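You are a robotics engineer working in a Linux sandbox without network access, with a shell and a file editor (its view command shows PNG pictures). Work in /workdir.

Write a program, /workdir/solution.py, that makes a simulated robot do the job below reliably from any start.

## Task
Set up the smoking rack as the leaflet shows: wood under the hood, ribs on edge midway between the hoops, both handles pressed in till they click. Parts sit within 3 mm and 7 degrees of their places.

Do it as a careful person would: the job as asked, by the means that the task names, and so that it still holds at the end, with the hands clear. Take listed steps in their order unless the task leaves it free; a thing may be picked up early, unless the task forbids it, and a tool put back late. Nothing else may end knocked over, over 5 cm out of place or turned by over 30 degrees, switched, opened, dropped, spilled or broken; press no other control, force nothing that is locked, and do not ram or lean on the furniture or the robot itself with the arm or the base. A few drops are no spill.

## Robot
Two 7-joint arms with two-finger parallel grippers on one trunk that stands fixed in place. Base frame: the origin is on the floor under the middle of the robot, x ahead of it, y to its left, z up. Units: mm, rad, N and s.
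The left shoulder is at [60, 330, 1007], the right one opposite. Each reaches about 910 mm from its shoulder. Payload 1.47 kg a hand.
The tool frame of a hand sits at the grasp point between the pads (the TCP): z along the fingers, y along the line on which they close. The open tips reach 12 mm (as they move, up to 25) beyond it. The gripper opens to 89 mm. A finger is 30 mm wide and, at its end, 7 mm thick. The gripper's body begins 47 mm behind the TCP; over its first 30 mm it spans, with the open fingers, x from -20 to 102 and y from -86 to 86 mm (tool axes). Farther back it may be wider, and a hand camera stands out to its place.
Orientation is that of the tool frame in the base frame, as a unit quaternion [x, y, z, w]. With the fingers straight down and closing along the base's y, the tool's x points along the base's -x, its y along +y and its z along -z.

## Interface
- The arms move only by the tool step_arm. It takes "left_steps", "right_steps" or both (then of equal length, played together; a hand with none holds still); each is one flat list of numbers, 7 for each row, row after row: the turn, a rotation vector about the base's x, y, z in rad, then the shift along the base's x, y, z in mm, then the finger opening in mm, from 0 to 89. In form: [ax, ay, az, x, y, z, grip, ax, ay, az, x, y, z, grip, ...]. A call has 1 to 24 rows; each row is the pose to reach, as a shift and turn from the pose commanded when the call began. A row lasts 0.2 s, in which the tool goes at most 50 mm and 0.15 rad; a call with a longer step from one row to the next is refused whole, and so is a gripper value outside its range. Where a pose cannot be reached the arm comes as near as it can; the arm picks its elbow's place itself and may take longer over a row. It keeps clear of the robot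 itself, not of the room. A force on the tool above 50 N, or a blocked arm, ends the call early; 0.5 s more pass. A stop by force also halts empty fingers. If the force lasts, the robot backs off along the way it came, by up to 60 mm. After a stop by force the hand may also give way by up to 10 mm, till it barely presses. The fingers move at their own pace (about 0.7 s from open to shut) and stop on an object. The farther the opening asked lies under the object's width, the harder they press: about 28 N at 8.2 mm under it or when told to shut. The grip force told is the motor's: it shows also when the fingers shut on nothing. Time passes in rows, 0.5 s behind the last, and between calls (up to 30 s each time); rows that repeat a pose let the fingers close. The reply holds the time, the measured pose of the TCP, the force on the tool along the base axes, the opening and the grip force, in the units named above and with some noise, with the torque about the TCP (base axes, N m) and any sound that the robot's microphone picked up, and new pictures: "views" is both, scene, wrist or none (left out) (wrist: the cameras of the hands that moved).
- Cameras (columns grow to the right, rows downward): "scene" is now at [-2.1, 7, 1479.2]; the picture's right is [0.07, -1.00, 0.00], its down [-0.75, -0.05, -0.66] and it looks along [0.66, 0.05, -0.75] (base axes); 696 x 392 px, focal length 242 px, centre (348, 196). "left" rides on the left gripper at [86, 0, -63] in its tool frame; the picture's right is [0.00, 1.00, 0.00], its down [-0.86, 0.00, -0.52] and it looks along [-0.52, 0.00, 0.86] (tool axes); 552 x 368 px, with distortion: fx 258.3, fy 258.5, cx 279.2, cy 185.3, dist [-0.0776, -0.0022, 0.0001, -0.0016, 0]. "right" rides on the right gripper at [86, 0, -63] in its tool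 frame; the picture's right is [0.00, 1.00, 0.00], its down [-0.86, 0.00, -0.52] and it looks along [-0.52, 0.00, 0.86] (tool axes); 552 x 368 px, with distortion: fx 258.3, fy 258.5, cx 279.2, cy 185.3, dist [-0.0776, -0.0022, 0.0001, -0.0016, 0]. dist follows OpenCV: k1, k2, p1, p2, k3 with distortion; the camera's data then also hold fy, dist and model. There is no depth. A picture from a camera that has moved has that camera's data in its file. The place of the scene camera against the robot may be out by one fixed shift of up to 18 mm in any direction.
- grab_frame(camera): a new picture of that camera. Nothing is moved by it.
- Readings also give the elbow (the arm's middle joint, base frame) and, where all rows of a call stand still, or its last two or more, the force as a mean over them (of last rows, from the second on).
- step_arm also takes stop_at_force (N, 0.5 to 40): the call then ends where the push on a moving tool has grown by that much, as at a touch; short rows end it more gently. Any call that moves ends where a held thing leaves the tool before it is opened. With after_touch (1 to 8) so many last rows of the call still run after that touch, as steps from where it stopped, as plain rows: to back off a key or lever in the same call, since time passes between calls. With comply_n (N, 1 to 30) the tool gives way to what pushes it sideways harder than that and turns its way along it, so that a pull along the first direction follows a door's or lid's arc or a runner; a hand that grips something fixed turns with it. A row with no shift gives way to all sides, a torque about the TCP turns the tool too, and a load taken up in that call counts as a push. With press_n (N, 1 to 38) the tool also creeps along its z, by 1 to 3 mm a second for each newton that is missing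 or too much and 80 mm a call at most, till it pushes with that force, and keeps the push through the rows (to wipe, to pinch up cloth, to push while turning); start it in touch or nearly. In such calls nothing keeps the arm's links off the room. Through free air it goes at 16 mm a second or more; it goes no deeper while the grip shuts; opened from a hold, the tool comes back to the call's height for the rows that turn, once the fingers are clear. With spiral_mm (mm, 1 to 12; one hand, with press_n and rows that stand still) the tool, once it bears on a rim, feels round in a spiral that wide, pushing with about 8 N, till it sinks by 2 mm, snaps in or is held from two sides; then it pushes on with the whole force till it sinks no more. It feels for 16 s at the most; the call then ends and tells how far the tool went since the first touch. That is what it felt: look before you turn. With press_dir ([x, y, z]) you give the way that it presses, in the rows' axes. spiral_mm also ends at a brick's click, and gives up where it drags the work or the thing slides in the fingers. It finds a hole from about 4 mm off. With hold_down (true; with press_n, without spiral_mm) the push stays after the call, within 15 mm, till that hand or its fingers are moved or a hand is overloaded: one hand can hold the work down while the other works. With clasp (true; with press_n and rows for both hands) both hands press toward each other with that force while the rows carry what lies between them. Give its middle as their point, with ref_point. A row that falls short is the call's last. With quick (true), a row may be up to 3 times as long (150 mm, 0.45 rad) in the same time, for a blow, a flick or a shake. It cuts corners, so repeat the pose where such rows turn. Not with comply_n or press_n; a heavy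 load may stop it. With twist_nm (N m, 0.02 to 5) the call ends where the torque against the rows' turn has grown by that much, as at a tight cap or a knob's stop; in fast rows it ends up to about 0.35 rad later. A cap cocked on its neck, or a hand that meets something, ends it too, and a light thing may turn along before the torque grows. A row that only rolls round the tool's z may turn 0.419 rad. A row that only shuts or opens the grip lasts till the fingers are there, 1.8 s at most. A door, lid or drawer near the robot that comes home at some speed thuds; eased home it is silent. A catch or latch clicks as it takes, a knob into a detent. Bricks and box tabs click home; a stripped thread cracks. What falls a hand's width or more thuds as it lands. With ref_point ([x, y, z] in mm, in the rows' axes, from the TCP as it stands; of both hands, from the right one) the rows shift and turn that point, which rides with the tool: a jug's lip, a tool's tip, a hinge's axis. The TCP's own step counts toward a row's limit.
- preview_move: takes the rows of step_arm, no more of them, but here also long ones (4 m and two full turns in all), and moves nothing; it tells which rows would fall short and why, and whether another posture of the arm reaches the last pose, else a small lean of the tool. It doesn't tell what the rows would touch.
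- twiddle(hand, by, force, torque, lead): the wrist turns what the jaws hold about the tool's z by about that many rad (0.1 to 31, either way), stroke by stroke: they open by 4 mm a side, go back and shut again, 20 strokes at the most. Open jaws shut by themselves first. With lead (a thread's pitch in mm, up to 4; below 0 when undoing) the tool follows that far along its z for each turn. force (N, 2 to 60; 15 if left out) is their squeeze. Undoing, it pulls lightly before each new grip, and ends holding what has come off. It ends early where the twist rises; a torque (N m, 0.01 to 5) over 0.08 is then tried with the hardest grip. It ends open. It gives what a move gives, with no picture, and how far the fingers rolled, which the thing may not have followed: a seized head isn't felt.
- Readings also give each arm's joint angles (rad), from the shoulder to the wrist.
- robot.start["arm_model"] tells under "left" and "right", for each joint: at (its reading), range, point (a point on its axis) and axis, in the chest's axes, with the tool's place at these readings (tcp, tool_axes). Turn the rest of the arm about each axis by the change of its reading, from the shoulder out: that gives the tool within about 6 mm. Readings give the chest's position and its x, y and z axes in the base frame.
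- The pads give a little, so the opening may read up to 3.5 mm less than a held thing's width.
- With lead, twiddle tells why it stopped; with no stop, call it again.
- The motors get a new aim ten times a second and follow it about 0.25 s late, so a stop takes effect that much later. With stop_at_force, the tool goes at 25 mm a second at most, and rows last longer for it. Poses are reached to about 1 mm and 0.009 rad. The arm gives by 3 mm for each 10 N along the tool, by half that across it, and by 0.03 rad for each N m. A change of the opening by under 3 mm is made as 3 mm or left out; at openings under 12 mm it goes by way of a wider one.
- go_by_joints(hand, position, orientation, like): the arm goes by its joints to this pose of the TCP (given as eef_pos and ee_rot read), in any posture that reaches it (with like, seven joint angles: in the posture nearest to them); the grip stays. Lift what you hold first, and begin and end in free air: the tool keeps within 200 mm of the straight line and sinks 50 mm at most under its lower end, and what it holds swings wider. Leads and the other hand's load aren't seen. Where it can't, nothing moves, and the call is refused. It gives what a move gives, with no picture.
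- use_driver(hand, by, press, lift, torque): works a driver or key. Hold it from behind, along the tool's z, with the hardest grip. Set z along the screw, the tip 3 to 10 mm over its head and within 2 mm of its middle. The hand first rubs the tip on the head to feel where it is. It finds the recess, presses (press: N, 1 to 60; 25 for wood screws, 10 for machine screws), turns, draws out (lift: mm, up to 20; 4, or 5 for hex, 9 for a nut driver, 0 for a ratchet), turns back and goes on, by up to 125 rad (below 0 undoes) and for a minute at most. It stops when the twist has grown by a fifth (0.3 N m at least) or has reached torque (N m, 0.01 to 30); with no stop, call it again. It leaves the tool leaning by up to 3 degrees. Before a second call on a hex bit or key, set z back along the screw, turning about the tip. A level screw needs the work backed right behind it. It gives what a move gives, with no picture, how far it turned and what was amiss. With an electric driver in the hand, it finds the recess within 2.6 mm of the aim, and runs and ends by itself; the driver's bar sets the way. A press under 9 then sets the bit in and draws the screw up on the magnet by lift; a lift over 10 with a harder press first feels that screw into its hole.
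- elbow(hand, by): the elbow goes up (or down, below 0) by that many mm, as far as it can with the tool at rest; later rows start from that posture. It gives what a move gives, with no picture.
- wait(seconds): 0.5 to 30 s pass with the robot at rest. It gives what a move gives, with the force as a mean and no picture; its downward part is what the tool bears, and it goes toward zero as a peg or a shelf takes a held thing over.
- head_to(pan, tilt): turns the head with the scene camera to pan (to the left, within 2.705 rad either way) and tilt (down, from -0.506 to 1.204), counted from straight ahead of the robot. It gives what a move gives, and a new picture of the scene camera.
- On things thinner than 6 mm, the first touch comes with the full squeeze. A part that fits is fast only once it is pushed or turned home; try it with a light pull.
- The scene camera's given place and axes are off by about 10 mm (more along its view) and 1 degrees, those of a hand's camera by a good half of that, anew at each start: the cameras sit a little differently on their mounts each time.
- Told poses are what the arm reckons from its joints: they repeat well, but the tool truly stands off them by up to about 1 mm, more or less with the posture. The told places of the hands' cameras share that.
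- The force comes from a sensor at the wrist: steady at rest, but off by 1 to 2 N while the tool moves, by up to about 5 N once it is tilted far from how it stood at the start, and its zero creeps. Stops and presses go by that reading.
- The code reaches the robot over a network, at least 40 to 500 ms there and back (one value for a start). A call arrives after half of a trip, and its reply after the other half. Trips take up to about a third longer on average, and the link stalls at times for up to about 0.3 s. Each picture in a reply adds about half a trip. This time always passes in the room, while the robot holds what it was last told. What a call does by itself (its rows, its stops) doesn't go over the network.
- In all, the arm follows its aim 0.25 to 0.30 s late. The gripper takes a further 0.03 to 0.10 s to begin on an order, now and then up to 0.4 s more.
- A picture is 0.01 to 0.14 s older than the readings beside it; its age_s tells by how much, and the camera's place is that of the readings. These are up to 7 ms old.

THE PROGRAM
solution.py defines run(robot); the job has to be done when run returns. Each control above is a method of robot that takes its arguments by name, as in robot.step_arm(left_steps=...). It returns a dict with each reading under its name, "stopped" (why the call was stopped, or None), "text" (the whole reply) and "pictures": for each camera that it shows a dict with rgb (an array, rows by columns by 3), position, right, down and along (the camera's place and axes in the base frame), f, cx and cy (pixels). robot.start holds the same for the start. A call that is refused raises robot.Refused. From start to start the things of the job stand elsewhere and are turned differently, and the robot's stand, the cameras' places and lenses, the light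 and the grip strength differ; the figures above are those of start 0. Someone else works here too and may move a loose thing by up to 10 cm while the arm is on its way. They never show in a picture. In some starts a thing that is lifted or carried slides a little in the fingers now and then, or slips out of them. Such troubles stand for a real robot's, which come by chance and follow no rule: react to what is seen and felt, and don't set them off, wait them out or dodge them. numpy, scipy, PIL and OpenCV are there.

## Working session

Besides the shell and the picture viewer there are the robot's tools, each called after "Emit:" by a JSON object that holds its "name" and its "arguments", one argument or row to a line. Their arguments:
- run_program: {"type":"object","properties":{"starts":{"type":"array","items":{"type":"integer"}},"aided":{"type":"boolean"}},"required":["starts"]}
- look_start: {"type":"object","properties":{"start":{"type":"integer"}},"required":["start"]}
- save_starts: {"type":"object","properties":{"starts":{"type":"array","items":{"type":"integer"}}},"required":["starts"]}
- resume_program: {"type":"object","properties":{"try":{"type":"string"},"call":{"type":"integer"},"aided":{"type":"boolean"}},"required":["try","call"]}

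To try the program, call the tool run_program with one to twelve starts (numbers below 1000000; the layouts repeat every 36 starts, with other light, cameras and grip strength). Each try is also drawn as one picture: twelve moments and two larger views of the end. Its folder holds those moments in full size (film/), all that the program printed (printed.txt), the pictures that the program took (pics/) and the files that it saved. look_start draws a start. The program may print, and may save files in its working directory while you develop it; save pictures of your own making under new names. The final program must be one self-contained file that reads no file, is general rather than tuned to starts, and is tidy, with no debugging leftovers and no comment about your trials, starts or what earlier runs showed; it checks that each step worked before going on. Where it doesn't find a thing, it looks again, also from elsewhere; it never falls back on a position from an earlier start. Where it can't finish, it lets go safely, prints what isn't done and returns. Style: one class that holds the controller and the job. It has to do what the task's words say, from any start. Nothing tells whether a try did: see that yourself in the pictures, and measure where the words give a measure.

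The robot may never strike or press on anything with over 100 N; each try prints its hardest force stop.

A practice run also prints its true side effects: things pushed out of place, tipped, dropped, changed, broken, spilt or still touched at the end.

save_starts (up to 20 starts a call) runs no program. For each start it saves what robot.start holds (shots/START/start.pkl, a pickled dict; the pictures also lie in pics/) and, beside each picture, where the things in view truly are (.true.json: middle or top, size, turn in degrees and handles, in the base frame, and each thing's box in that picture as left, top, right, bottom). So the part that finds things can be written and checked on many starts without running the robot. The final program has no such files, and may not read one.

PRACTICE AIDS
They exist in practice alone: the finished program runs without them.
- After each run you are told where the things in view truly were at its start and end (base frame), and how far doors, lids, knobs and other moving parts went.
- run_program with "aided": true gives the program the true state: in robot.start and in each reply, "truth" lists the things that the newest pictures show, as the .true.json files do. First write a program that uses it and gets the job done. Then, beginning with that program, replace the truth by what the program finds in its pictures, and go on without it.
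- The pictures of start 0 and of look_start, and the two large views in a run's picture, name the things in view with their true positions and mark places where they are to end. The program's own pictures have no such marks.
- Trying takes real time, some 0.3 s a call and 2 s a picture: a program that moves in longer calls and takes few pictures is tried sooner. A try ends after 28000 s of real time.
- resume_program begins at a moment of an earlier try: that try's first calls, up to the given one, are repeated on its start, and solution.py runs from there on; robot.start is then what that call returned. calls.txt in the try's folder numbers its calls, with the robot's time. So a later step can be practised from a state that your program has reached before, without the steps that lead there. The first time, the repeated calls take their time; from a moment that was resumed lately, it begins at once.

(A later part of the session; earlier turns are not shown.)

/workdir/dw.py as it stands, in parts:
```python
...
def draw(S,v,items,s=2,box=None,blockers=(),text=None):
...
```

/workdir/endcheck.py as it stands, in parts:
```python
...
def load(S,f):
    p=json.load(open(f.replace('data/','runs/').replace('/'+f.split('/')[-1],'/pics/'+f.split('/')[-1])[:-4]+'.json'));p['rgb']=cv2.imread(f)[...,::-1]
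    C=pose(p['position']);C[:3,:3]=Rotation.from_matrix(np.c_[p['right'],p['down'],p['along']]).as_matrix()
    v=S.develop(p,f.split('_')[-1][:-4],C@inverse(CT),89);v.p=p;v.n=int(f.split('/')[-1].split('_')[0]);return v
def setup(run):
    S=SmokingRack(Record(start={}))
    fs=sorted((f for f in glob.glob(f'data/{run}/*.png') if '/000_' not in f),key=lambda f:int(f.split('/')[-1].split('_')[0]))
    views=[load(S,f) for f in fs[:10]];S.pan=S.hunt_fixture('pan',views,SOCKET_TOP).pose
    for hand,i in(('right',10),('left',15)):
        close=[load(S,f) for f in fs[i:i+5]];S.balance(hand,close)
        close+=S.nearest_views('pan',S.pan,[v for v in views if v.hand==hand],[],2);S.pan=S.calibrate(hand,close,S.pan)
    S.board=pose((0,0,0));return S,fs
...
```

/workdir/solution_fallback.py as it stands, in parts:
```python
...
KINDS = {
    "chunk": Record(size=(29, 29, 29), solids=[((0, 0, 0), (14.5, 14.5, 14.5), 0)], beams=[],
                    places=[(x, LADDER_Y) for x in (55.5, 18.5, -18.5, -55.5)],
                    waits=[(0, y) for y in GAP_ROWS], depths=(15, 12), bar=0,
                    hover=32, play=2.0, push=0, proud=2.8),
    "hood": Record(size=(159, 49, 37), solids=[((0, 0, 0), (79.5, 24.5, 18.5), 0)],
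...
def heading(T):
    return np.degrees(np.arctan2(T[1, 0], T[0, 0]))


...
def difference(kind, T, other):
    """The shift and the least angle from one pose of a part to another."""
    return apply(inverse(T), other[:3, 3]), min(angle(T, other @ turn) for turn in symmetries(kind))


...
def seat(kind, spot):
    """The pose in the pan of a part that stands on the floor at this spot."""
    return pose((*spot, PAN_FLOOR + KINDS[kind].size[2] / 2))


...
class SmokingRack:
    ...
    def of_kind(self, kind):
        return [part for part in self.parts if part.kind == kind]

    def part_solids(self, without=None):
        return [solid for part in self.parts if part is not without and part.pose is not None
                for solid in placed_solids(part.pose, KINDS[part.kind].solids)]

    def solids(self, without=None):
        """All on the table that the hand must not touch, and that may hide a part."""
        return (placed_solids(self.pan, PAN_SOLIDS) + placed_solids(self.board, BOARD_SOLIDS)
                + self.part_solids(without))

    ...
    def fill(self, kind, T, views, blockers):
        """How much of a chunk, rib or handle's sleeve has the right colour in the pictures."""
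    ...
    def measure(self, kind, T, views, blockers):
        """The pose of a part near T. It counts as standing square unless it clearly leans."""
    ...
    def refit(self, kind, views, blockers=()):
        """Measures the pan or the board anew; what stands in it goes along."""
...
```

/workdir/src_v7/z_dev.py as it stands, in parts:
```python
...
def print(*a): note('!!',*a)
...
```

View /workdir/runs/047_start168/film.png

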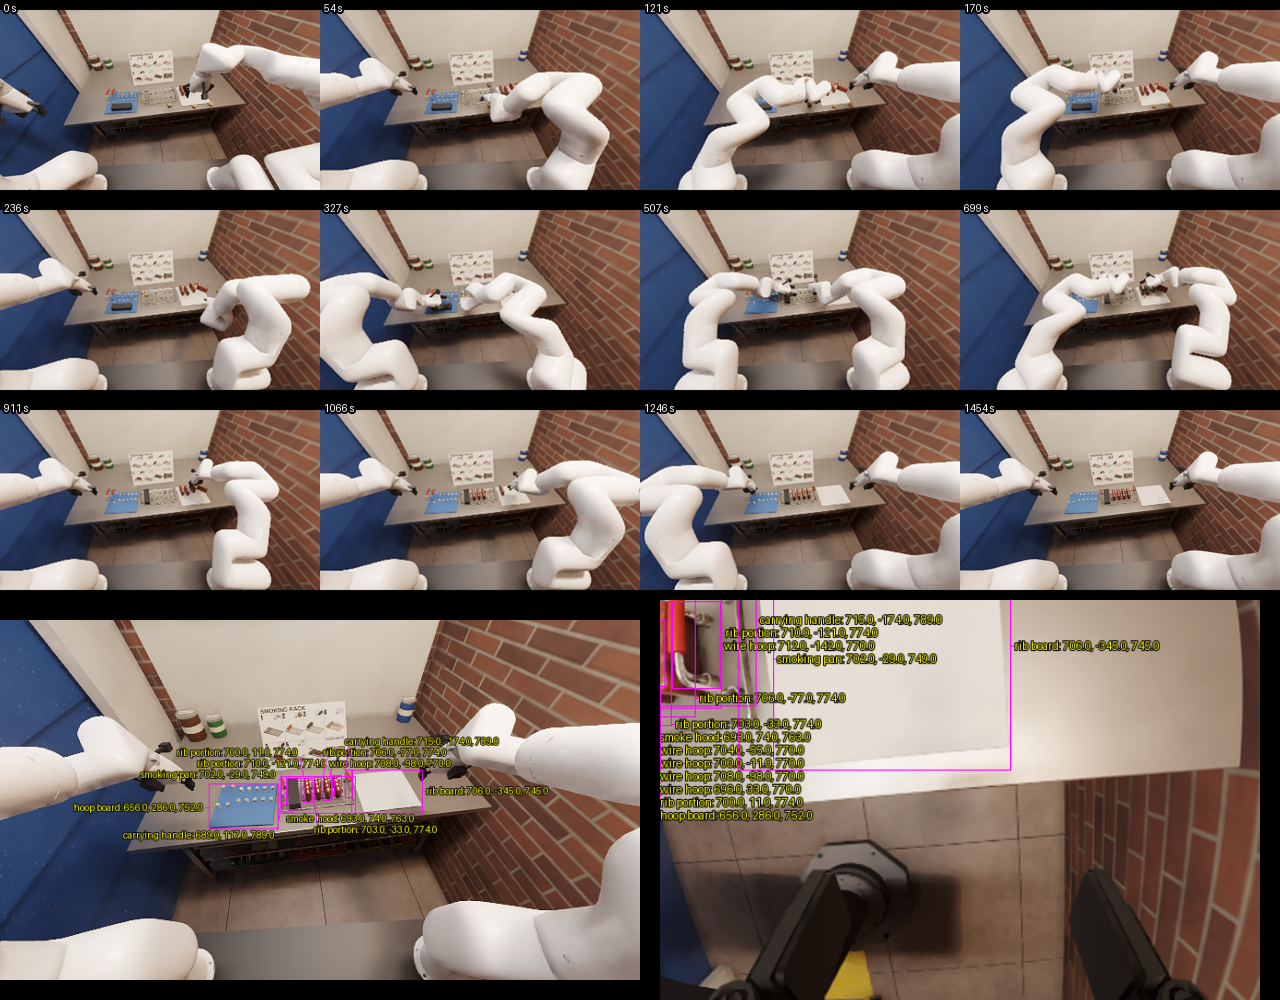

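```bash
cd /workdir && cat > t49.py <<'E'
from endcheck import *
S,fs=setup('047_start163');num=lambda f:int(f.split('/')[-1].split('_')[0]);ims=[]
print([f.split('/')[-1] for f in fs if 190<num(f)<345])
for n in (99,107,151,195,238,244,274,281):
    i=[num(f) for f in fs].index(n);vs=[load(S,f) for f in fs[i:i+2]]
    there=[S.fill('chunk',S.pan@seat('chunk',s),vs,[])>.5 for s in KINDS['chunk'].places]
    for q,spot,t in zip(S.of_kind('chunk'),KINDS['chunk'].places,there): q.spot=spot;q.pose=S.pan@seat('chunk',spot) if t else None
    S.refit('pan',vs);q=S.of_kind('chunk')[sum(there)-1]
    f=S.measure('chunk',q.pose,vs,S.solids(q));sh,t=difference('chunk',S.pan@seat('chunk',q.spot),f.pose)
    print(n,vs[0].hand,'yaw %.0f'%heading(vs[0].tool),S.pan[:3,3],'%.2f'%heading(S.pan),sh,'%.1f'%t,'%.2f'%f.score)
    if n>200: ims.append(np.vstack([draw(S,v,[('chunk',f.pose),('pan',S.pan)],4,90,S.part_solids(q)) for v in vs]))
cv2.imwrite('m1.png',np.hstack(ims))
E
python3 t49.py; sed -n 232,290p runs/047_start163/calls.txt | tr '\n' ';'
```

```text
['195_right.png', '197_right.png', '200_right.png', '202_right.png', '209_right.png', '211_right.png', '221_right.png', '224_left.png', '238_right.png', '240_right.png', '244_left.png', '246_left.png', '255_left.png', '260_left.png', '274_left.png', '276_left.png', '281_left.png', '283_left.png', '286_left.png', '290_left.png', '296_left.png', '299_left.png', '307_left.png', '310_right.png', '321_left.png', '323_left.png', '327_left.png', '331_left.png', '339_left.png', '343_left.png']
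99 left yaw 3 [696.   21.4 740.4] 3.36 [ 1.7 -1.4 -4.3] 0.2 0.78
107 left yaw 3 [696.7  21.  740.5] 3.39 [ 0.8  0.1 -0.4] 0.6 0.77
151 right yaw 4 [695.4  21.4 740. ] 3.54 [ 1.2  0.3 -1.1] 0.1 0.70
195 right yaw 3 [695.5  21.2 740.2] 3.49 [ 1.2  0.6 -1.6] 0.1 0.80
238 right yaw 4 [695.7  20.8 740.2] 3.42 [ 1.7 -0.2 -1.9] 0.4 0.65
244 left yaw 3 [696.3  21.1 740.5] 3.34 [ 2.  -0.5 -1.7] 0.3 0.67
274 left yaw 4 [696.6  20.7 740.8] 3.34 [-1.6 -0.8 -1. ] 0.1 0.79
281 left yaw 3 [696.3  21.  740.5] 3.32 [-1.4 -0.8 -2. ] 0.2 0.77
232 380.5 s step_arm;233 381.8 s step_arm;234 383.0 s step_arm;235 384.3 s step_arm;236 385.9 s step_arm;237 388.0 s step_arm;238 388.8 s step_arm;239 390.5 s go_by_joints;240 392.3 s step_arm;241 392.4 s grab_frame;242 394.6 s go_by_joints;243 394.7 s grab_frame;244 397.6 s step_arm;245 400.5 s go_by_joints;246 402.9 s go_by_joints;247 403.9 s step_arm;248 404.1 s grab_frame;249 405.8 s go_by_joints;250 405.9 s grab_frame;251 408.2 s go_by_joints;252 408.3 s grab_frame;253 409.2 s step_arm;254 410.8 s go_by_joints;255 411.8 s step_arm;256 411.9 s grab_frame;257 414.2 s step_arm;258 415.2 s step_arm;259 417.3 s go_by_joints;260 419.4 s step_arm;261 421.3 s step_arm;262 421.4 s grab_frame;263 423.7 s step_arm;264 425.0 s step_arm;265 425.1 s grab_frame;266 426.9 s step_arm;267 428.9 s step_arm;268 430.8 s step_arm;269 432.4 s go_by_joints;270 434.0 s go_by_joints;271 435.2 s step_arm;272 435.3 s grab_frame;273 438.3 s go_by_joints;274 439.4 s step_arm;275 439.6 s grab_frame;276 441.2 s step_arm;277 446.3 s step_arm;278 448.0 s step_arm;279 450.0 s step_arm;280 451.0 s step_arm;281 454.0 s go_by_joints;282 455.0 s step_arm;283 456.6 s go_by_joints;284 458.4 s step_arm;285 458.6 s grab_frame;286 459.8 s go_by_joints;287 459.9 s grab_frame;288 462.7 s step_arm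;289 464.9 s go_by_joints;290 466.0 s step_arm;
```

View /workdir/m1.png

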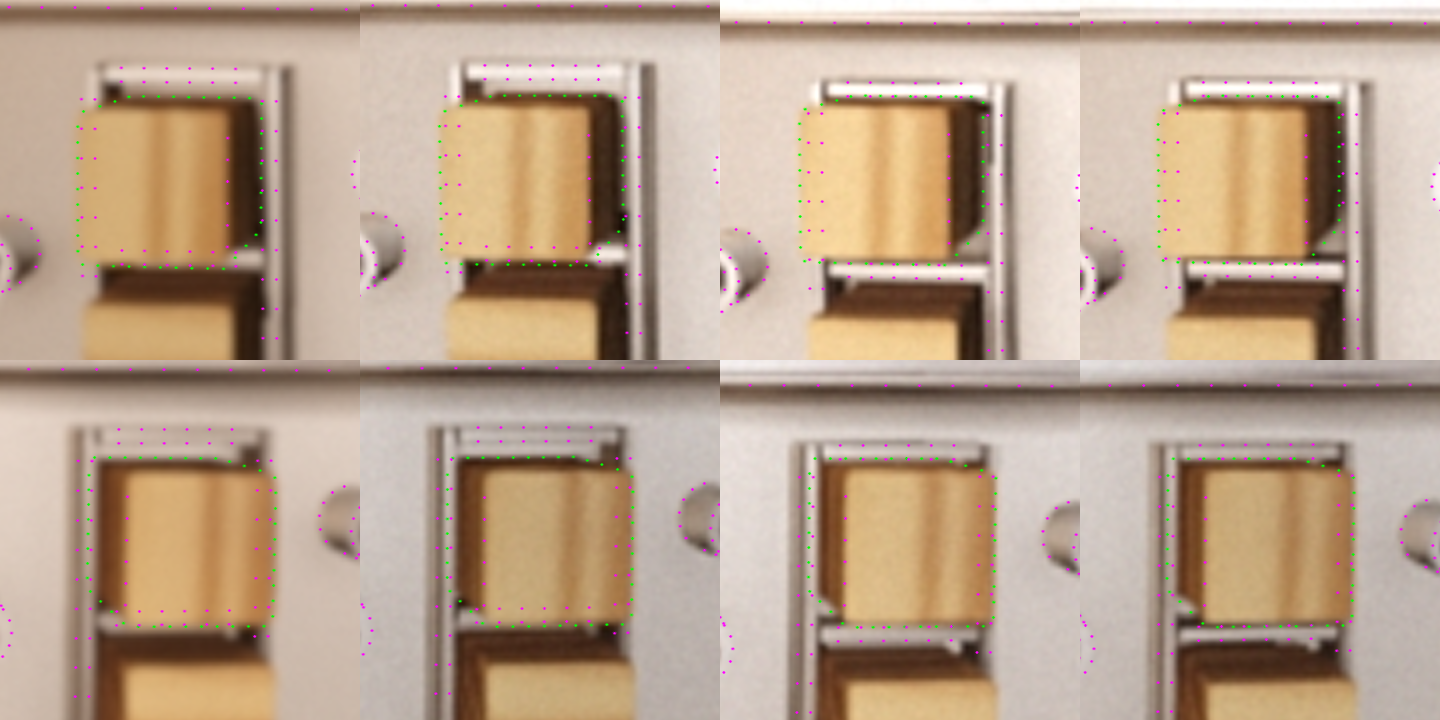

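```bash
cd /workdir && cat src/z_dev.py && for r in 034_start134 035_start134 036_start132 041_start138 042_start138 043_start138; do echo == $r; grep -n "^RESUME" runs/$r/solution.py | cut -c1-400; head -3 runs/$r/calls.txt; cat runs/$r/printed.txt | head -8; done; for r in 033_start132 033_start134 037_start138 037_start140; do echo == $r; cat runs/$r/printed.txt | head -5; done
```

```text
import pickle,sys,time,builtins,traceback
DROPS={'chunk':.2,'hood':.5,'hoop':.6,'rib':.3,'handle':.7}
SHOVE={}
RESUME=None
np.set_printoptions(precision=1,suppress=True,linewidth=200)
NAME={'hickory chunk':'chunk','smoke hood':'hood','wire hoop':'hoop','rib portion':'rib','carrying handle':'handle','smoking pan':'pan'}
_f=open('notes.txt','w')
def note(*a): builtins.print(*a,file=_f,flush=True)
def print(*a): note('!!',*a)
class Dev(SmokingRack):
    log=[];n=0;mv=None;tr=[];prev=[];aim=np.eye(4);fits=[]
    def call(s,control,**k):
        s.n+=1
        try: r=super().call(control,**k)
        except s.robot.Refused as e: note('   [%d] REFUSED'%s.n,control,[f.name for f in traceback.extract_stack()[-6:-1]],str(e)[:200]);raise
        if r.get('heard') or (r.get('stopped') and 'stop_at_force' not in k) or 'left the tool' in str(r.get('stopped')): note('   [%d]'%s.n,sys._getframe(2).f_code.co_name,sys._getframe(3).f_code.co_name,r.get('heard'),r.get('stopped'))
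        return r
    def err(s,kind,T):
        c=[t for t in s.tr if t.kind==kind]
        if T is None or not c: return '-'
        t=min(c,key=lambda t:np.linalg.norm((t.pose-T)[:3,3]));per=90 if kind=='chunk' else 180
        d=apply(inverse(t.pose),T[:3,3])
        if np.abs(d).max()>40: return '- far'
        return '%s y%.0f t%.0f/%d'%(d,(heading(T)-heading(t.pose)+per/2)%per-per/2,tilt(T),t.tilt)
    def truth(s,views): s.tr=[t for v in views for t in v.tr]
    def snap(s,hand):
        v=super().snap(hand);p=dict(s.state['pictures'][hand]);del p['rgb']
        st=[f.name for f in traceback.extract_stack()[-8:-1] if f.name not in('<listcomp>','run','advance','<module>')];st=list(dict.fromkeys(st))
        s.tr=v.tr=[Record(kind=NAME[t['name']],pose=pose(t['centre'],t['yaw']+90),tilt=t['tilt']) for t in s.state.get('truth') or [] if t['name'] in NAME]
        for t in s.tr:
            if t.kind=='pan': t.pose[2,3]=740
        p.update(n=s.n,hand=hand,tag='.'.join(st[-4:]),tool=v.tool,other=s.tool(OTHER[hand]),oopen=s.opening(OTHER[hand]),open=s.opening(hand),truth=s.state.get('truth'),mount=dict(s.mount),grey=s.grey,pan=s.pan,board=s.board,
                 parts=[(q.kind,q.pose,q.placed and q.spot) for q in s.all],spot=s.mv and s.mv.spot,move=s.mv and ([q is s.mv.part for q in s.all].index(True),s.mv.grasp.tool,s.mv.hand),grasp=s.mv and s.mv.grasp,held=getattr(s.mv,'held',None))
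        s.log.append(p);v.n=s.n
        if 'in_hand' not in st and 'hand_over' not in st:
            for t in s.tr:
                own=[q.pose for q in s.parts if q.kind==t.kind and q.pose is not None] if t.kind!='pan' else [s.pan]*(s.pan is not None and s.board is not None)
                if own and len(own)==(1 if t.kind=='pan' else len(KINDS[t.kind].places)) and min(np.linalg.norm((T-t.pose)[:3,3]) for T in own)>6:
                    key=(t.kind,tuple(t.pose[:3,3]))
                    if key not in s.prev: s.prev.append(key);note('   [%d] SURPRISE'%s.n,p['tag'],t.kind,t.pose[:3,3],'tilt',t.tilt,'by %.0f'%min(np.linalg.norm((T-t.pose)[:3,3]) for T in own))
        return v
    def measure(s,kind,T,views,b):
        s.f=super().measure(kind,T,views,b);return s.f
    def locate(s,part,views):
        super().locate(part,views);f=s.f;s.truth(views)
        off=apply(inverse(s.pan@seat(part.kind,part.spot)),f.pose[:3,3]) if part.spot else ''
        note('  locate[%d]'%views[0].n,len(views),part.kind,'%.2f %.1f %.2f'%(f.score,f.seen,f.fill),s.err(part.kind,f.pose),off,'' if f.fair else 'BAD')
    def fit(s,*a,**k):
        f=super().fit(*a,**k)
        if a[3][0]==.7: s.kept=f
        return f
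    def lock(s,*a,**k):
        s.l=super().lock(*a,**k);return s.l
    def still_there(s,part,v):
        r=super().still_there(part,v);note('  still[%d]'%v.n,part.kind,'%.2f'%s.l.score,vector(inverse(part.pose)@s.l.pose),'' if r else 'ALARM');return r
    def refit(s,kind,views,b=()):
        old=getattr(s,kind);s.l=None;super().refit(kind,views,b)
        if s.l: note('  refit[%d]'%views[0].n,sys._getframe(1).f_code.co_name,kind,'%.2f %.1f'%(s.l.score,s.l.seen),vector(inverse(old)@getattr(s,kind))[[0,1,2,5]],s.err(kind,s.pan) if kind=='pan' else '')
    def gauge(s,m,views):
        t0=time.time();super().gauge(m,views);h=m.held;t=s.tool(m.hand);s.truth(views);b=m.grasp.beam
        note('  inhand[%d]'%s.n,m.part.kind+str(len(views)),vector(inverse(b)@m.grasp.tool@h@b),'err',s.err(m.part.kind,t@h),'nominal',s.err(m.part.kind,t@inverse(m.grasp.tool)),'sc %.2f %.2f'%(s.kept.score,s.l.score),'rel',apply(inverse(s.pan@m.goal),(t@h)[:3,3]) if m.goal is not None else np.zeros(3),'%.0fs'%(time.time()-t0))
    def next_move(s,kind):
        if SHOVE.get(kind): SHOVE[kind]-=1;return None
        return super().next_move(kind)
    def plan_shove(s,part):
        r=super().plan_shove(part);note(' SHOVE[%d]'%s.n,part.kind,part.pose[:3,3],r and (r.hand,tool_angles(r.start),r.by));return r
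    def can_put(s,m):
        r=super().can_put(m)
        if not r: note('  CROOKED')
        return r
    def lay_down(s,m):
        super().lay_down(m);note('  LAID[%d]'%s.n,s.tool(m.hand)[:3,3])
    def travel(s,h,goal,hang=25.):
        try: super().travel(h,goal,hang)
        finally:
            if s.miss(h,goal)>8: note('   [%d] SHORT'%s.n,[f.name for f in traceback.extract_stack()[-4:-1]],h,goal[:3,3],tool_angles(goal),'%.0f'%s.miss(h,goal),np.array(s.state[h+'_joint angles']))
    def squeeze(s,h,w):
        n=s.n;s.got=[];r=super().squeeze(h,w)
        if not r or s.mv.fallen: note('  squeeze[%d]'%n,h,w,s.got[0],r,'tip z %.1f'%apply(s.tool(h),hand_points(w))[:,2].min())
        return r
    def set_grip(s,h,o):
        super().set_grip(h,o);s.got=getattr(s,'got',[])+[s.opening(h)]
    def take_hold(s,m):
        s.mv=m;note(' PICK[%d]'%s.n,m.part.kind,m.hand,'FALLEN' if m.fallen else 'NEAR' if s.nearly_there(m) else 'RELAY' if m.spot!=m.place else '-',tool_angles(m.source@m.grasp.tool),'depth',m.grasp.depth,'cost %.1f'%m.cost,m.source[:3,3],'->',m.spot);super().take_hold(m)
    def cross(s,h,goal,level,stray=np.inf):
        m=s.mv
        if stray<np.inf:
            a,b=(shifted(T,max(0,level-T[2,3])*UP) for T in (s.tool(h),goal));note('  ferry[%d]'%s.n,m.part.kind,'bottom %.0f'%skeleton(m.part.kind,b@m.held)[1])
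            if not hasattr(m.part,'diced') and s.dice.random()<DROPS.get(m.part.kind,0):
                m.part.diced=1;mid=between(a,b,s.dice.uniform(0,.75));s.move(h,a)
                s.move(h,mid@pose((0,0,0),*s.dice.uniform(-5,5,3)));g=s.grip[h];s.grip[h]=g+16
                s.shift(h,45*unit((b-a)[:3,3]*(1,1,0)),step=15);s.set_grip(h,g);note(' DROP[%d]'%s.n,m.part.kind,mid[:3,3]);raise Setback('dropped')
            m.part.diced=1
        return super().cross(h,goal,level,stray)
    def plan_clearing(s,part):
        r=super().plan_clearing(part);note(' CLEARING[%d]'%s.n,part.kind,part.pose[:3,3],r and (r.hand,r.part.kind,r.part.pose[:3,3]));return r
    def feel_down(s,h,aim,spec):
        r=super().feel_down(h,aim,spec);s.aim=aim;note('  feel[%d] %.1f'%(s.n,r),s.force(h));return r
    def press(s,h,f):
        r=super().press(h,f);note('  press[%d]'%s.n,f,(s.tool(h)-s.aim)[:3,3],s.force(h),r or '');return r
    def hunt_fallen(s,kind,views,b):
        F=super().hunt_fallen(kind,views,b);s.truth(views)
        for f in sorted(F,key=lambda f:-merit(f)-f.score/9)[:1]: note('  fallen[%d]'%views[0].n,kind,'%.2f %.1f %.2f'%(f.score,f.seen,f.fill),f.pose[:3,3],s.err(kind,f.pose),{(*t.pose[:3,3].astype(int).tolist(),t.tilt) for t in s.tr if t.kind==kind and t.tilt>12})
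        return F
    def hunt(s,kind,views,b):
        s.truth(views);return super().hunt(kind,views,b)
    def adopt(s,kind,fits):
        lost=s.lost(kind);super().adopt(kind,fits)
        if lost: note(' claim[%d]'%s.n,kind,[s.err(kind,q.pose) if q.pose is not None else None for q in lost])
    def sweep(s,h,yaw=0):
        if yaw and s.board is not None: raise GiveUp('dev: not found')
        return super().sweep(h,yaw)
    def advance(s,kind):
        try:
            super().advance(kind)
            if DROPS and any(q.failures>5 and not q.placed for q in s.parts): raise GiveUp('dev: too many')
        except GiveUp as e:
            if not DROPS: raise
            note('!! SKIP',kind,e);s.parts=[q for q in s.parts if q.pose is not None and (q.placed or q.failures<=5)]
    def survey(s):
        s.all=list(s.parts);s.dice=np.random.default_rng(int(sum(p['rgb'].sum() for p in s.robot.start['pictures'].values())))
        super().survey();note('survey',s.err('pan',s.pan),[vector(m) for m in s.mount.values()])
        if RESUME:
            for q,spot in zip(s.of_kind('chunk'),KINDS['chunk'].places): q.pose=s.pan@seat('chunk',spot)
            for q in s.parts:
                for spot in KINDS[q.kind].places:
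                    if q.pose is not None and close(q.kind,s.pan@seat(q.kind,spot),q.pose,5,8): q.spot=spot;q.placed=True
                if q.pose is None: q.last=np.array(RESUME,float);q.failures=2
            note([(q.kind,q.placed,q.pose is not None) for q in s.parts])
def run(robot):
    s=Dev(robot);t0=time.time()
    try: s.run()
    except Exception: print(traceback.format_exc())
    note('END t',s.state['t'],'calls',s.n,'pics',len(s.log),'real %.0f'%(time.time()-t0));pickle.dump(s.log,open('log.pkl','wb'))
== 034_start134
1 4.0 s go_by_joints
2 7.6 s go_by_joints
3 9.3 s go_by_joints
stopped (left hand): the held thing left the tool; the commanded pose is now the measured one | thud | 18.9 88.8 [-0.1, 0.8, 0.2] [0.2, 0.2, -0.3] [775.4, 88.3, 887.0] [540.8, -429.5, 979.9]
== 035_start134
1 4.0 s go_by_joints
2 7.6 s go_by_joints
3 9.3 s go_by_joints
None | None | 0.0 88.8 [-0.2, 0.6, -0.1] [0.1, 0.5, 0.1] [719.0, -33.1, 931.2] [539.6, -430.4, 979.7]
== 036_start132
1 4.0 s go_by_joints
2 7.4 s go_by_joints
3 8.6 s go_by_joints
stopped in row 2 (left hand): the held thing left the tool; the commanded pose is now the measured one | None | 6.8 88.8 [0.6, -0.1, 0.0] [0.4, 0.3, -0.3] [696.9, 358.1, 930.8] [539.8, -430.0, 980.2]
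== 041_start138
1931:RESUME=(730,250,760)
1 3.4 s go_by_joints
2 7.5 s go_by_joints
3 9.0 s go_by_joints
== 042_start138
1931:RESUME=(730,250,760)
1 3.4 s go_by_joints
2 7.5 s go_by_joints
3 9.0 s go_by_joints
== 043_start138
1935:RESUME=(730,250,760)
1 3.4 s go_by_joints
2 7.5 s go_by_joints
3 9.0 s go_by_joints
== 033_start132
hoop: it slipped out
hoop: it slipped out
handle: the arm was stopped on its way
The rack is set up.
== 033_start134
chunk: the arm was stopped on its way
hoop: the arm was stopped on its way
hoop: it slipped out
The rack is set up.
== 037_start138
hoop: the arm was stopped on its way
hoop: no hand could get at it
hoop: no hand could get at it
hoop: the fingers didn't close on it squarely
hoop: no hand could get at it
== 037_start140
hoop: the arm was stopped on its way
handle: the arm was stopped on its way
The rack is set up.
```

```bash
cd /workdir && cat seq.py; python3 seq.py 037_start140 | cut -c1-160 | sed -n 75,150p; wc -l runs/034_start134/calls.txt runs/035_start134/calls.txt runs/036_start132/calls.txt; tail -5 runs/034_start134/calls.txt; cat runs/034_start134/solution.py | head -20
```

```text
import sys
L=[l.split() for l in open(f'runs/{sys.argv[1]}/calls.txt')]
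s='';t0=0
for n,t,_,c,*r in L:
    n=int(n);t=float(t)
    if n%100==1: s+='\n%4d '%n
    elif n%10==1: s+=' '
    ch={'go_by_joints':'j','step_arm':'.','grab_frame':'P'}.get(c,'?')
    s+=ch if t-t0<15 else '#';t0=t
print(s)
   69 runs/034_start134/calls.txt
  419 runs/035_start134/calls.txt
  826 runs/036_start132/calls.txt
 1314 total
65 148.1 s grab_frame
66 150.4 s step_arm
67 152.7 s step_arm
68 154.2 s step_arm
69 156.3 s go_by_joints
def run(robot):
    s = robot.start
    print(s["stopped"], "|", s.get("heard"), "|", s["left_opening"], s["right_opening"], s["left_ft_force"], s["right_ft_force"], s["left_eef_pos"], s["right_eef_pos"])
```

```bash
cd /workdir && sed -i "s/^DROPS=.*/DROPS={}/; s/^RESUME=.*/RESUME=(719,-33,760)/" src/z_dev.py && sed -i "s/q.last=np.array(RESUME,float);q.failures=2/q.last=np.array(s.robot.start['left_eef_pos'],float);q.failures=1/" src/z_dev.py && sh mk.sh && cmp clean.py solution_final.py && echo same core
```

```text
2077 solution.py
same core
```

Emit:
{"name": "resume_program", "arguments": {
  "try": "033_start134",
  "call": 419
}}

```text
start 134: the program ran to its end; ended at 1927 s after 624 calls; force stops 0; side effects: none; picture: runs/048_start134/film.png
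truly, at the start (base frame, mm): smoking pan middle [727.0, -9.0, 749.0], turned -90.0 degrees; hickory chunk middle [527.0, -310.0, 760.0], turned 42.0 degrees; hickory chunk middle [589.0, -285.0, 764.0], turned -93.0 degrees; hickory chunk middle [522.0, -369.0, 759.0], turned -79.0 degrees; hickory chunk middle [600.0, -482.0, 754.0], turned 71.0 degrees; smoke hood middle [607.0, 303.0, 768.0], turned -5.0 degrees; wire hoop middle [718.0, 189.0, 775.0], turned -95.0 degrees; wire hoop middle [721.0, 225.0, 775.0], turned -95.0 degrees; wire hoop middle [724.0, 261.0, 775.0], turned -95.0 degrees; wire hoop middle [727.0, 297.0, 775.0], turned -95.0 degrees; wire hoop middle [730.0, 333.0, 775.0], turned -95.0 degrees; rib portion middle [707.0, -228.0, 779.0], turned -91.0 degrees; rib portion middle [704.0, -290.0, 779.0], turned -93.0 degrees; rib portion middle [750.0, -343.0, 779.0], turned 104.0 degrees; rib portion middle [698.0, -414.0, 779.0], turned -97.0 degrees; carrying handle middle [733.0, 375.0, 794.0], turned -95.0 degrees
truly, at the end (base frame, mm): smoking pan middle [722.0, -8.0, 749.0], turned -90.0 degrees; smoke hood middle [723.0, 97.0, 763.0], turned -90.0 degrees; wire hoop middle [723.0, -122.0, 770.0], turned -90.0 degrees; wire hoop middle [723.0, 10.0, 770.0], turned -90.0 degrees; wire hoop middle [722.0, -34.0, 770.0], turned 90.0 degrees; wire hoop middle [723.0, -78.0, 770.0], turned -90.0 degrees; wire hoop middle [723.0, 54.0, 770.0], turned -90.0 degrees; rib portion middle [722.0, 31.0, 774.0], turned -90.0 degrees; rib portion middle [723.0, -13.0, 774.0], turned -90.0 degrees; rib portion middle [722.0, -100.0, 774.0], turned 90.0 degrees; rib portion middle [723.0, -56.0, 774.0], turned -90.0 degrees; carrying handle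 middle [723.0, -154.0, 789.0], turned -90.0 degrees; carrying handle middle [723.0, 138.0, 789.0], turned -90.0 degrees; rib board middle [663.0, -319.0, 745.0], turned -93.0 degrees; hoop board middle [682.0, 307.0, 752.0], turned -95.0 degrees
```

Emit:
{"name": "resume_program", "arguments": {
  "try": "033_start132",
  "call": 826
}}

```text
start 132: the program ran to its end; ended at 1677 s after 252 calls; force stops 0; side effects: none; picture: runs/049_start132/film.png
truly, at the start (base frame, mm): smoking pan middle [707.0, -29.0, 749.0], turned -84.0 degrees; hickory chunk middle [584.0, -120.0, 754.0], turned -155.0 degrees; hickory chunk middle [562.0, -326.0, 754.0], turned -34.0 degrees; hickory chunk middle [579.0, -472.0, 760.0], turned 61.0 degrees; smoke hood middle [581.0, 276.0, 768.0], turned 0.0 degrees; wire hoop middle [702.0, 172.0, 775.0], turned -90.0 degrees; wire hoop middle [701.0, 208.0, 775.0], turned -90.0 degrees; wire hoop middle [701.0, 244.0, 775.0], turned -90.0 degrees; wire hoop middle [701.0, 280.0, 775.0], turned -90.0 degrees; wire hoop middle [701.0, 316.0, 775.0], turned -90.0 degrees; rib portion middle [738.0, -249.0, 779.0], turned -83.0 degrees; rib portion middle [733.0, -294.0, 779.0], turned -81.0 degrees; rib portion middle [767.0, -357.0, 779.0], turned 104.0 degrees; rib portion middle [751.0, -445.0, 779.0], turned 139.0 degrees; carrying handle middle [701.0, 358.0, 794.0], turned -90.0 degrees; carrying handle middle [700.0, 402.0, 794.0], turned -90.0 degrees
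truly, at the end (base frame, mm): smoking pan middle [703.0, -29.0, 749.0], turned -85.0 degrees; smoke hood middle [693.0, 75.0, 763.0], turned 95.0 degrees; wire hoop middle [714.0, -142.0, 770.0], turned -84.0 degrees; wire hoop middle [705.0, -55.0, 770.0], turned -84.0 degrees; wire hoop middle [701.0, -11.0, 770.0], turned -85.0 degrees; wire hoop middle [710.0, -98.0, 770.0], turned -84.0 degrees; wire hoop middle [697.0, 33.0, 770.0], turned -85.0 degrees; rib portion middle [712.0, -120.0, 774.0], turned -85.0 degrees; rib portion middle [708.0, -77.0, 774.0], turned -84.0 degrees; rib portion middle [699.0, 12.0, 774.0], turned 96.0 degrees; rib portion middle [704.0, -34.0, 774.0], turned 95.0 degrees; carrying handle middle [689.0, 117.0, 789.0], turned -85.0 degrees; carrying handle middle [717.0, -174.0, 789.0], turned -85.0 degrees; hoop board middle [656.0, 286.0, 752.0], turned -90.0 degrees; rib board middle [706.0, -345.0, 745.0], turned -85.0 degrees
```

```bash
cd /workdir && cp solution_final.py solution.py && md5sum solution.py && for d in runs/048_* runs/049_*; do echo == $d; grep -E "^!!|fallen|FALLEN|END|BAD|^\[|SHOVE|CLEAR|LAID|Traceback" $d/notes.txt | cut -c1-420; done
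```

```text
09d82d605c01e1f7d3df0e59e679fcbb  solution.py
== runs/048_start134
[('chunk', True, True), ('chunk', True, True), ('chunk', True, True), ('chunk', True, True), ('hood', True, True), ('hoop', True, True), ('hoop', True, True), ('hoop', False, True), ('hoop', False, True), ('hoop', False, False), ('rib', False, True), ('rib', False, True), ('rib', False, True), ('rib', False, True), ('handle', False, True), ('handle', False, True)]
  fallen[52] hoop 0.65 3.7 1.00 [719.1 -10.8 756.4] - set()
 PICK[74] hoop left FALLEN [-63.1 -27.9   0. ] depth 8 cost 19.0 [718.7 -11.1 755.7] -> (0, -26.0)
!! The rack is set up.
END t 1926.8 calls 624 pics 134 real 4462
== runs/049_start132
[('chunk', True, True), ('chunk', True, True), ('chunk', True, True), ('chunk', True, True), ('hood', True, True), ('hoop', True, True), ('hoop', True, True), ('hoop', True, True), ('hoop', True, True), ('hoop', True, True), ('rib', True, True), ('rib', True, True), ('rib', True, True), ('rib', True, True), ('handle', True, True), ('handle', False, False)]
  fallen[49] handle 0.67 2.8 0.95 [814.9 532.2 743.8] - set()
 PICK[71] handle left FALLEN [ -2.  -29.1  -0. ] depth 17 cost 16.6 [814.6 531.7 747.1] -> (0, 146.0)
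!! The rack is set up.
END t 1677.3 calls 252 pics 60 real 1671
```

```bash
cd /workdir && md5sum solution.py runs/045_start147/solution.py runs/046_start153/solution.py runs/047_start168/solution.py && python3 -m py_compile solution.py && grep -c -E "truth|pickle|[^_a-z]open\(|imwrite|class Dev" solution.py; tail -4 solution.py; cat runs/04[567]_*/printed.txt | cut -c1-60 | sort | uniq -c; grep -l "isn't in its place" runs/04[567]_*/printed.txt | wc -l
```

```text
09d82d605c01e1f7d3df0e59e679fcbb  solution.py
09d82d605c01e1f7d3df0e59e679fcbb  runs/045_start147/solution.py
09d82d605c01e1f7d3df0e59e679fcbb  runs/046_start153/solution.py
09d82d605c01e1f7d3df0e59e679fcbb  runs/047_start168/solution.py
0


def run(robot):
    SmokingRack(robot).run()
     22 The rack is set up.
      5 chunk: it isn't in its place
      3 chunk: it isn't where it was seen
      1 chunk: it slipped out
      1 hood: it slipped out
      1 hood: the arm was stopped on its way: stopped in row 2 (left
      2 rib: it isn't in its place
5
```

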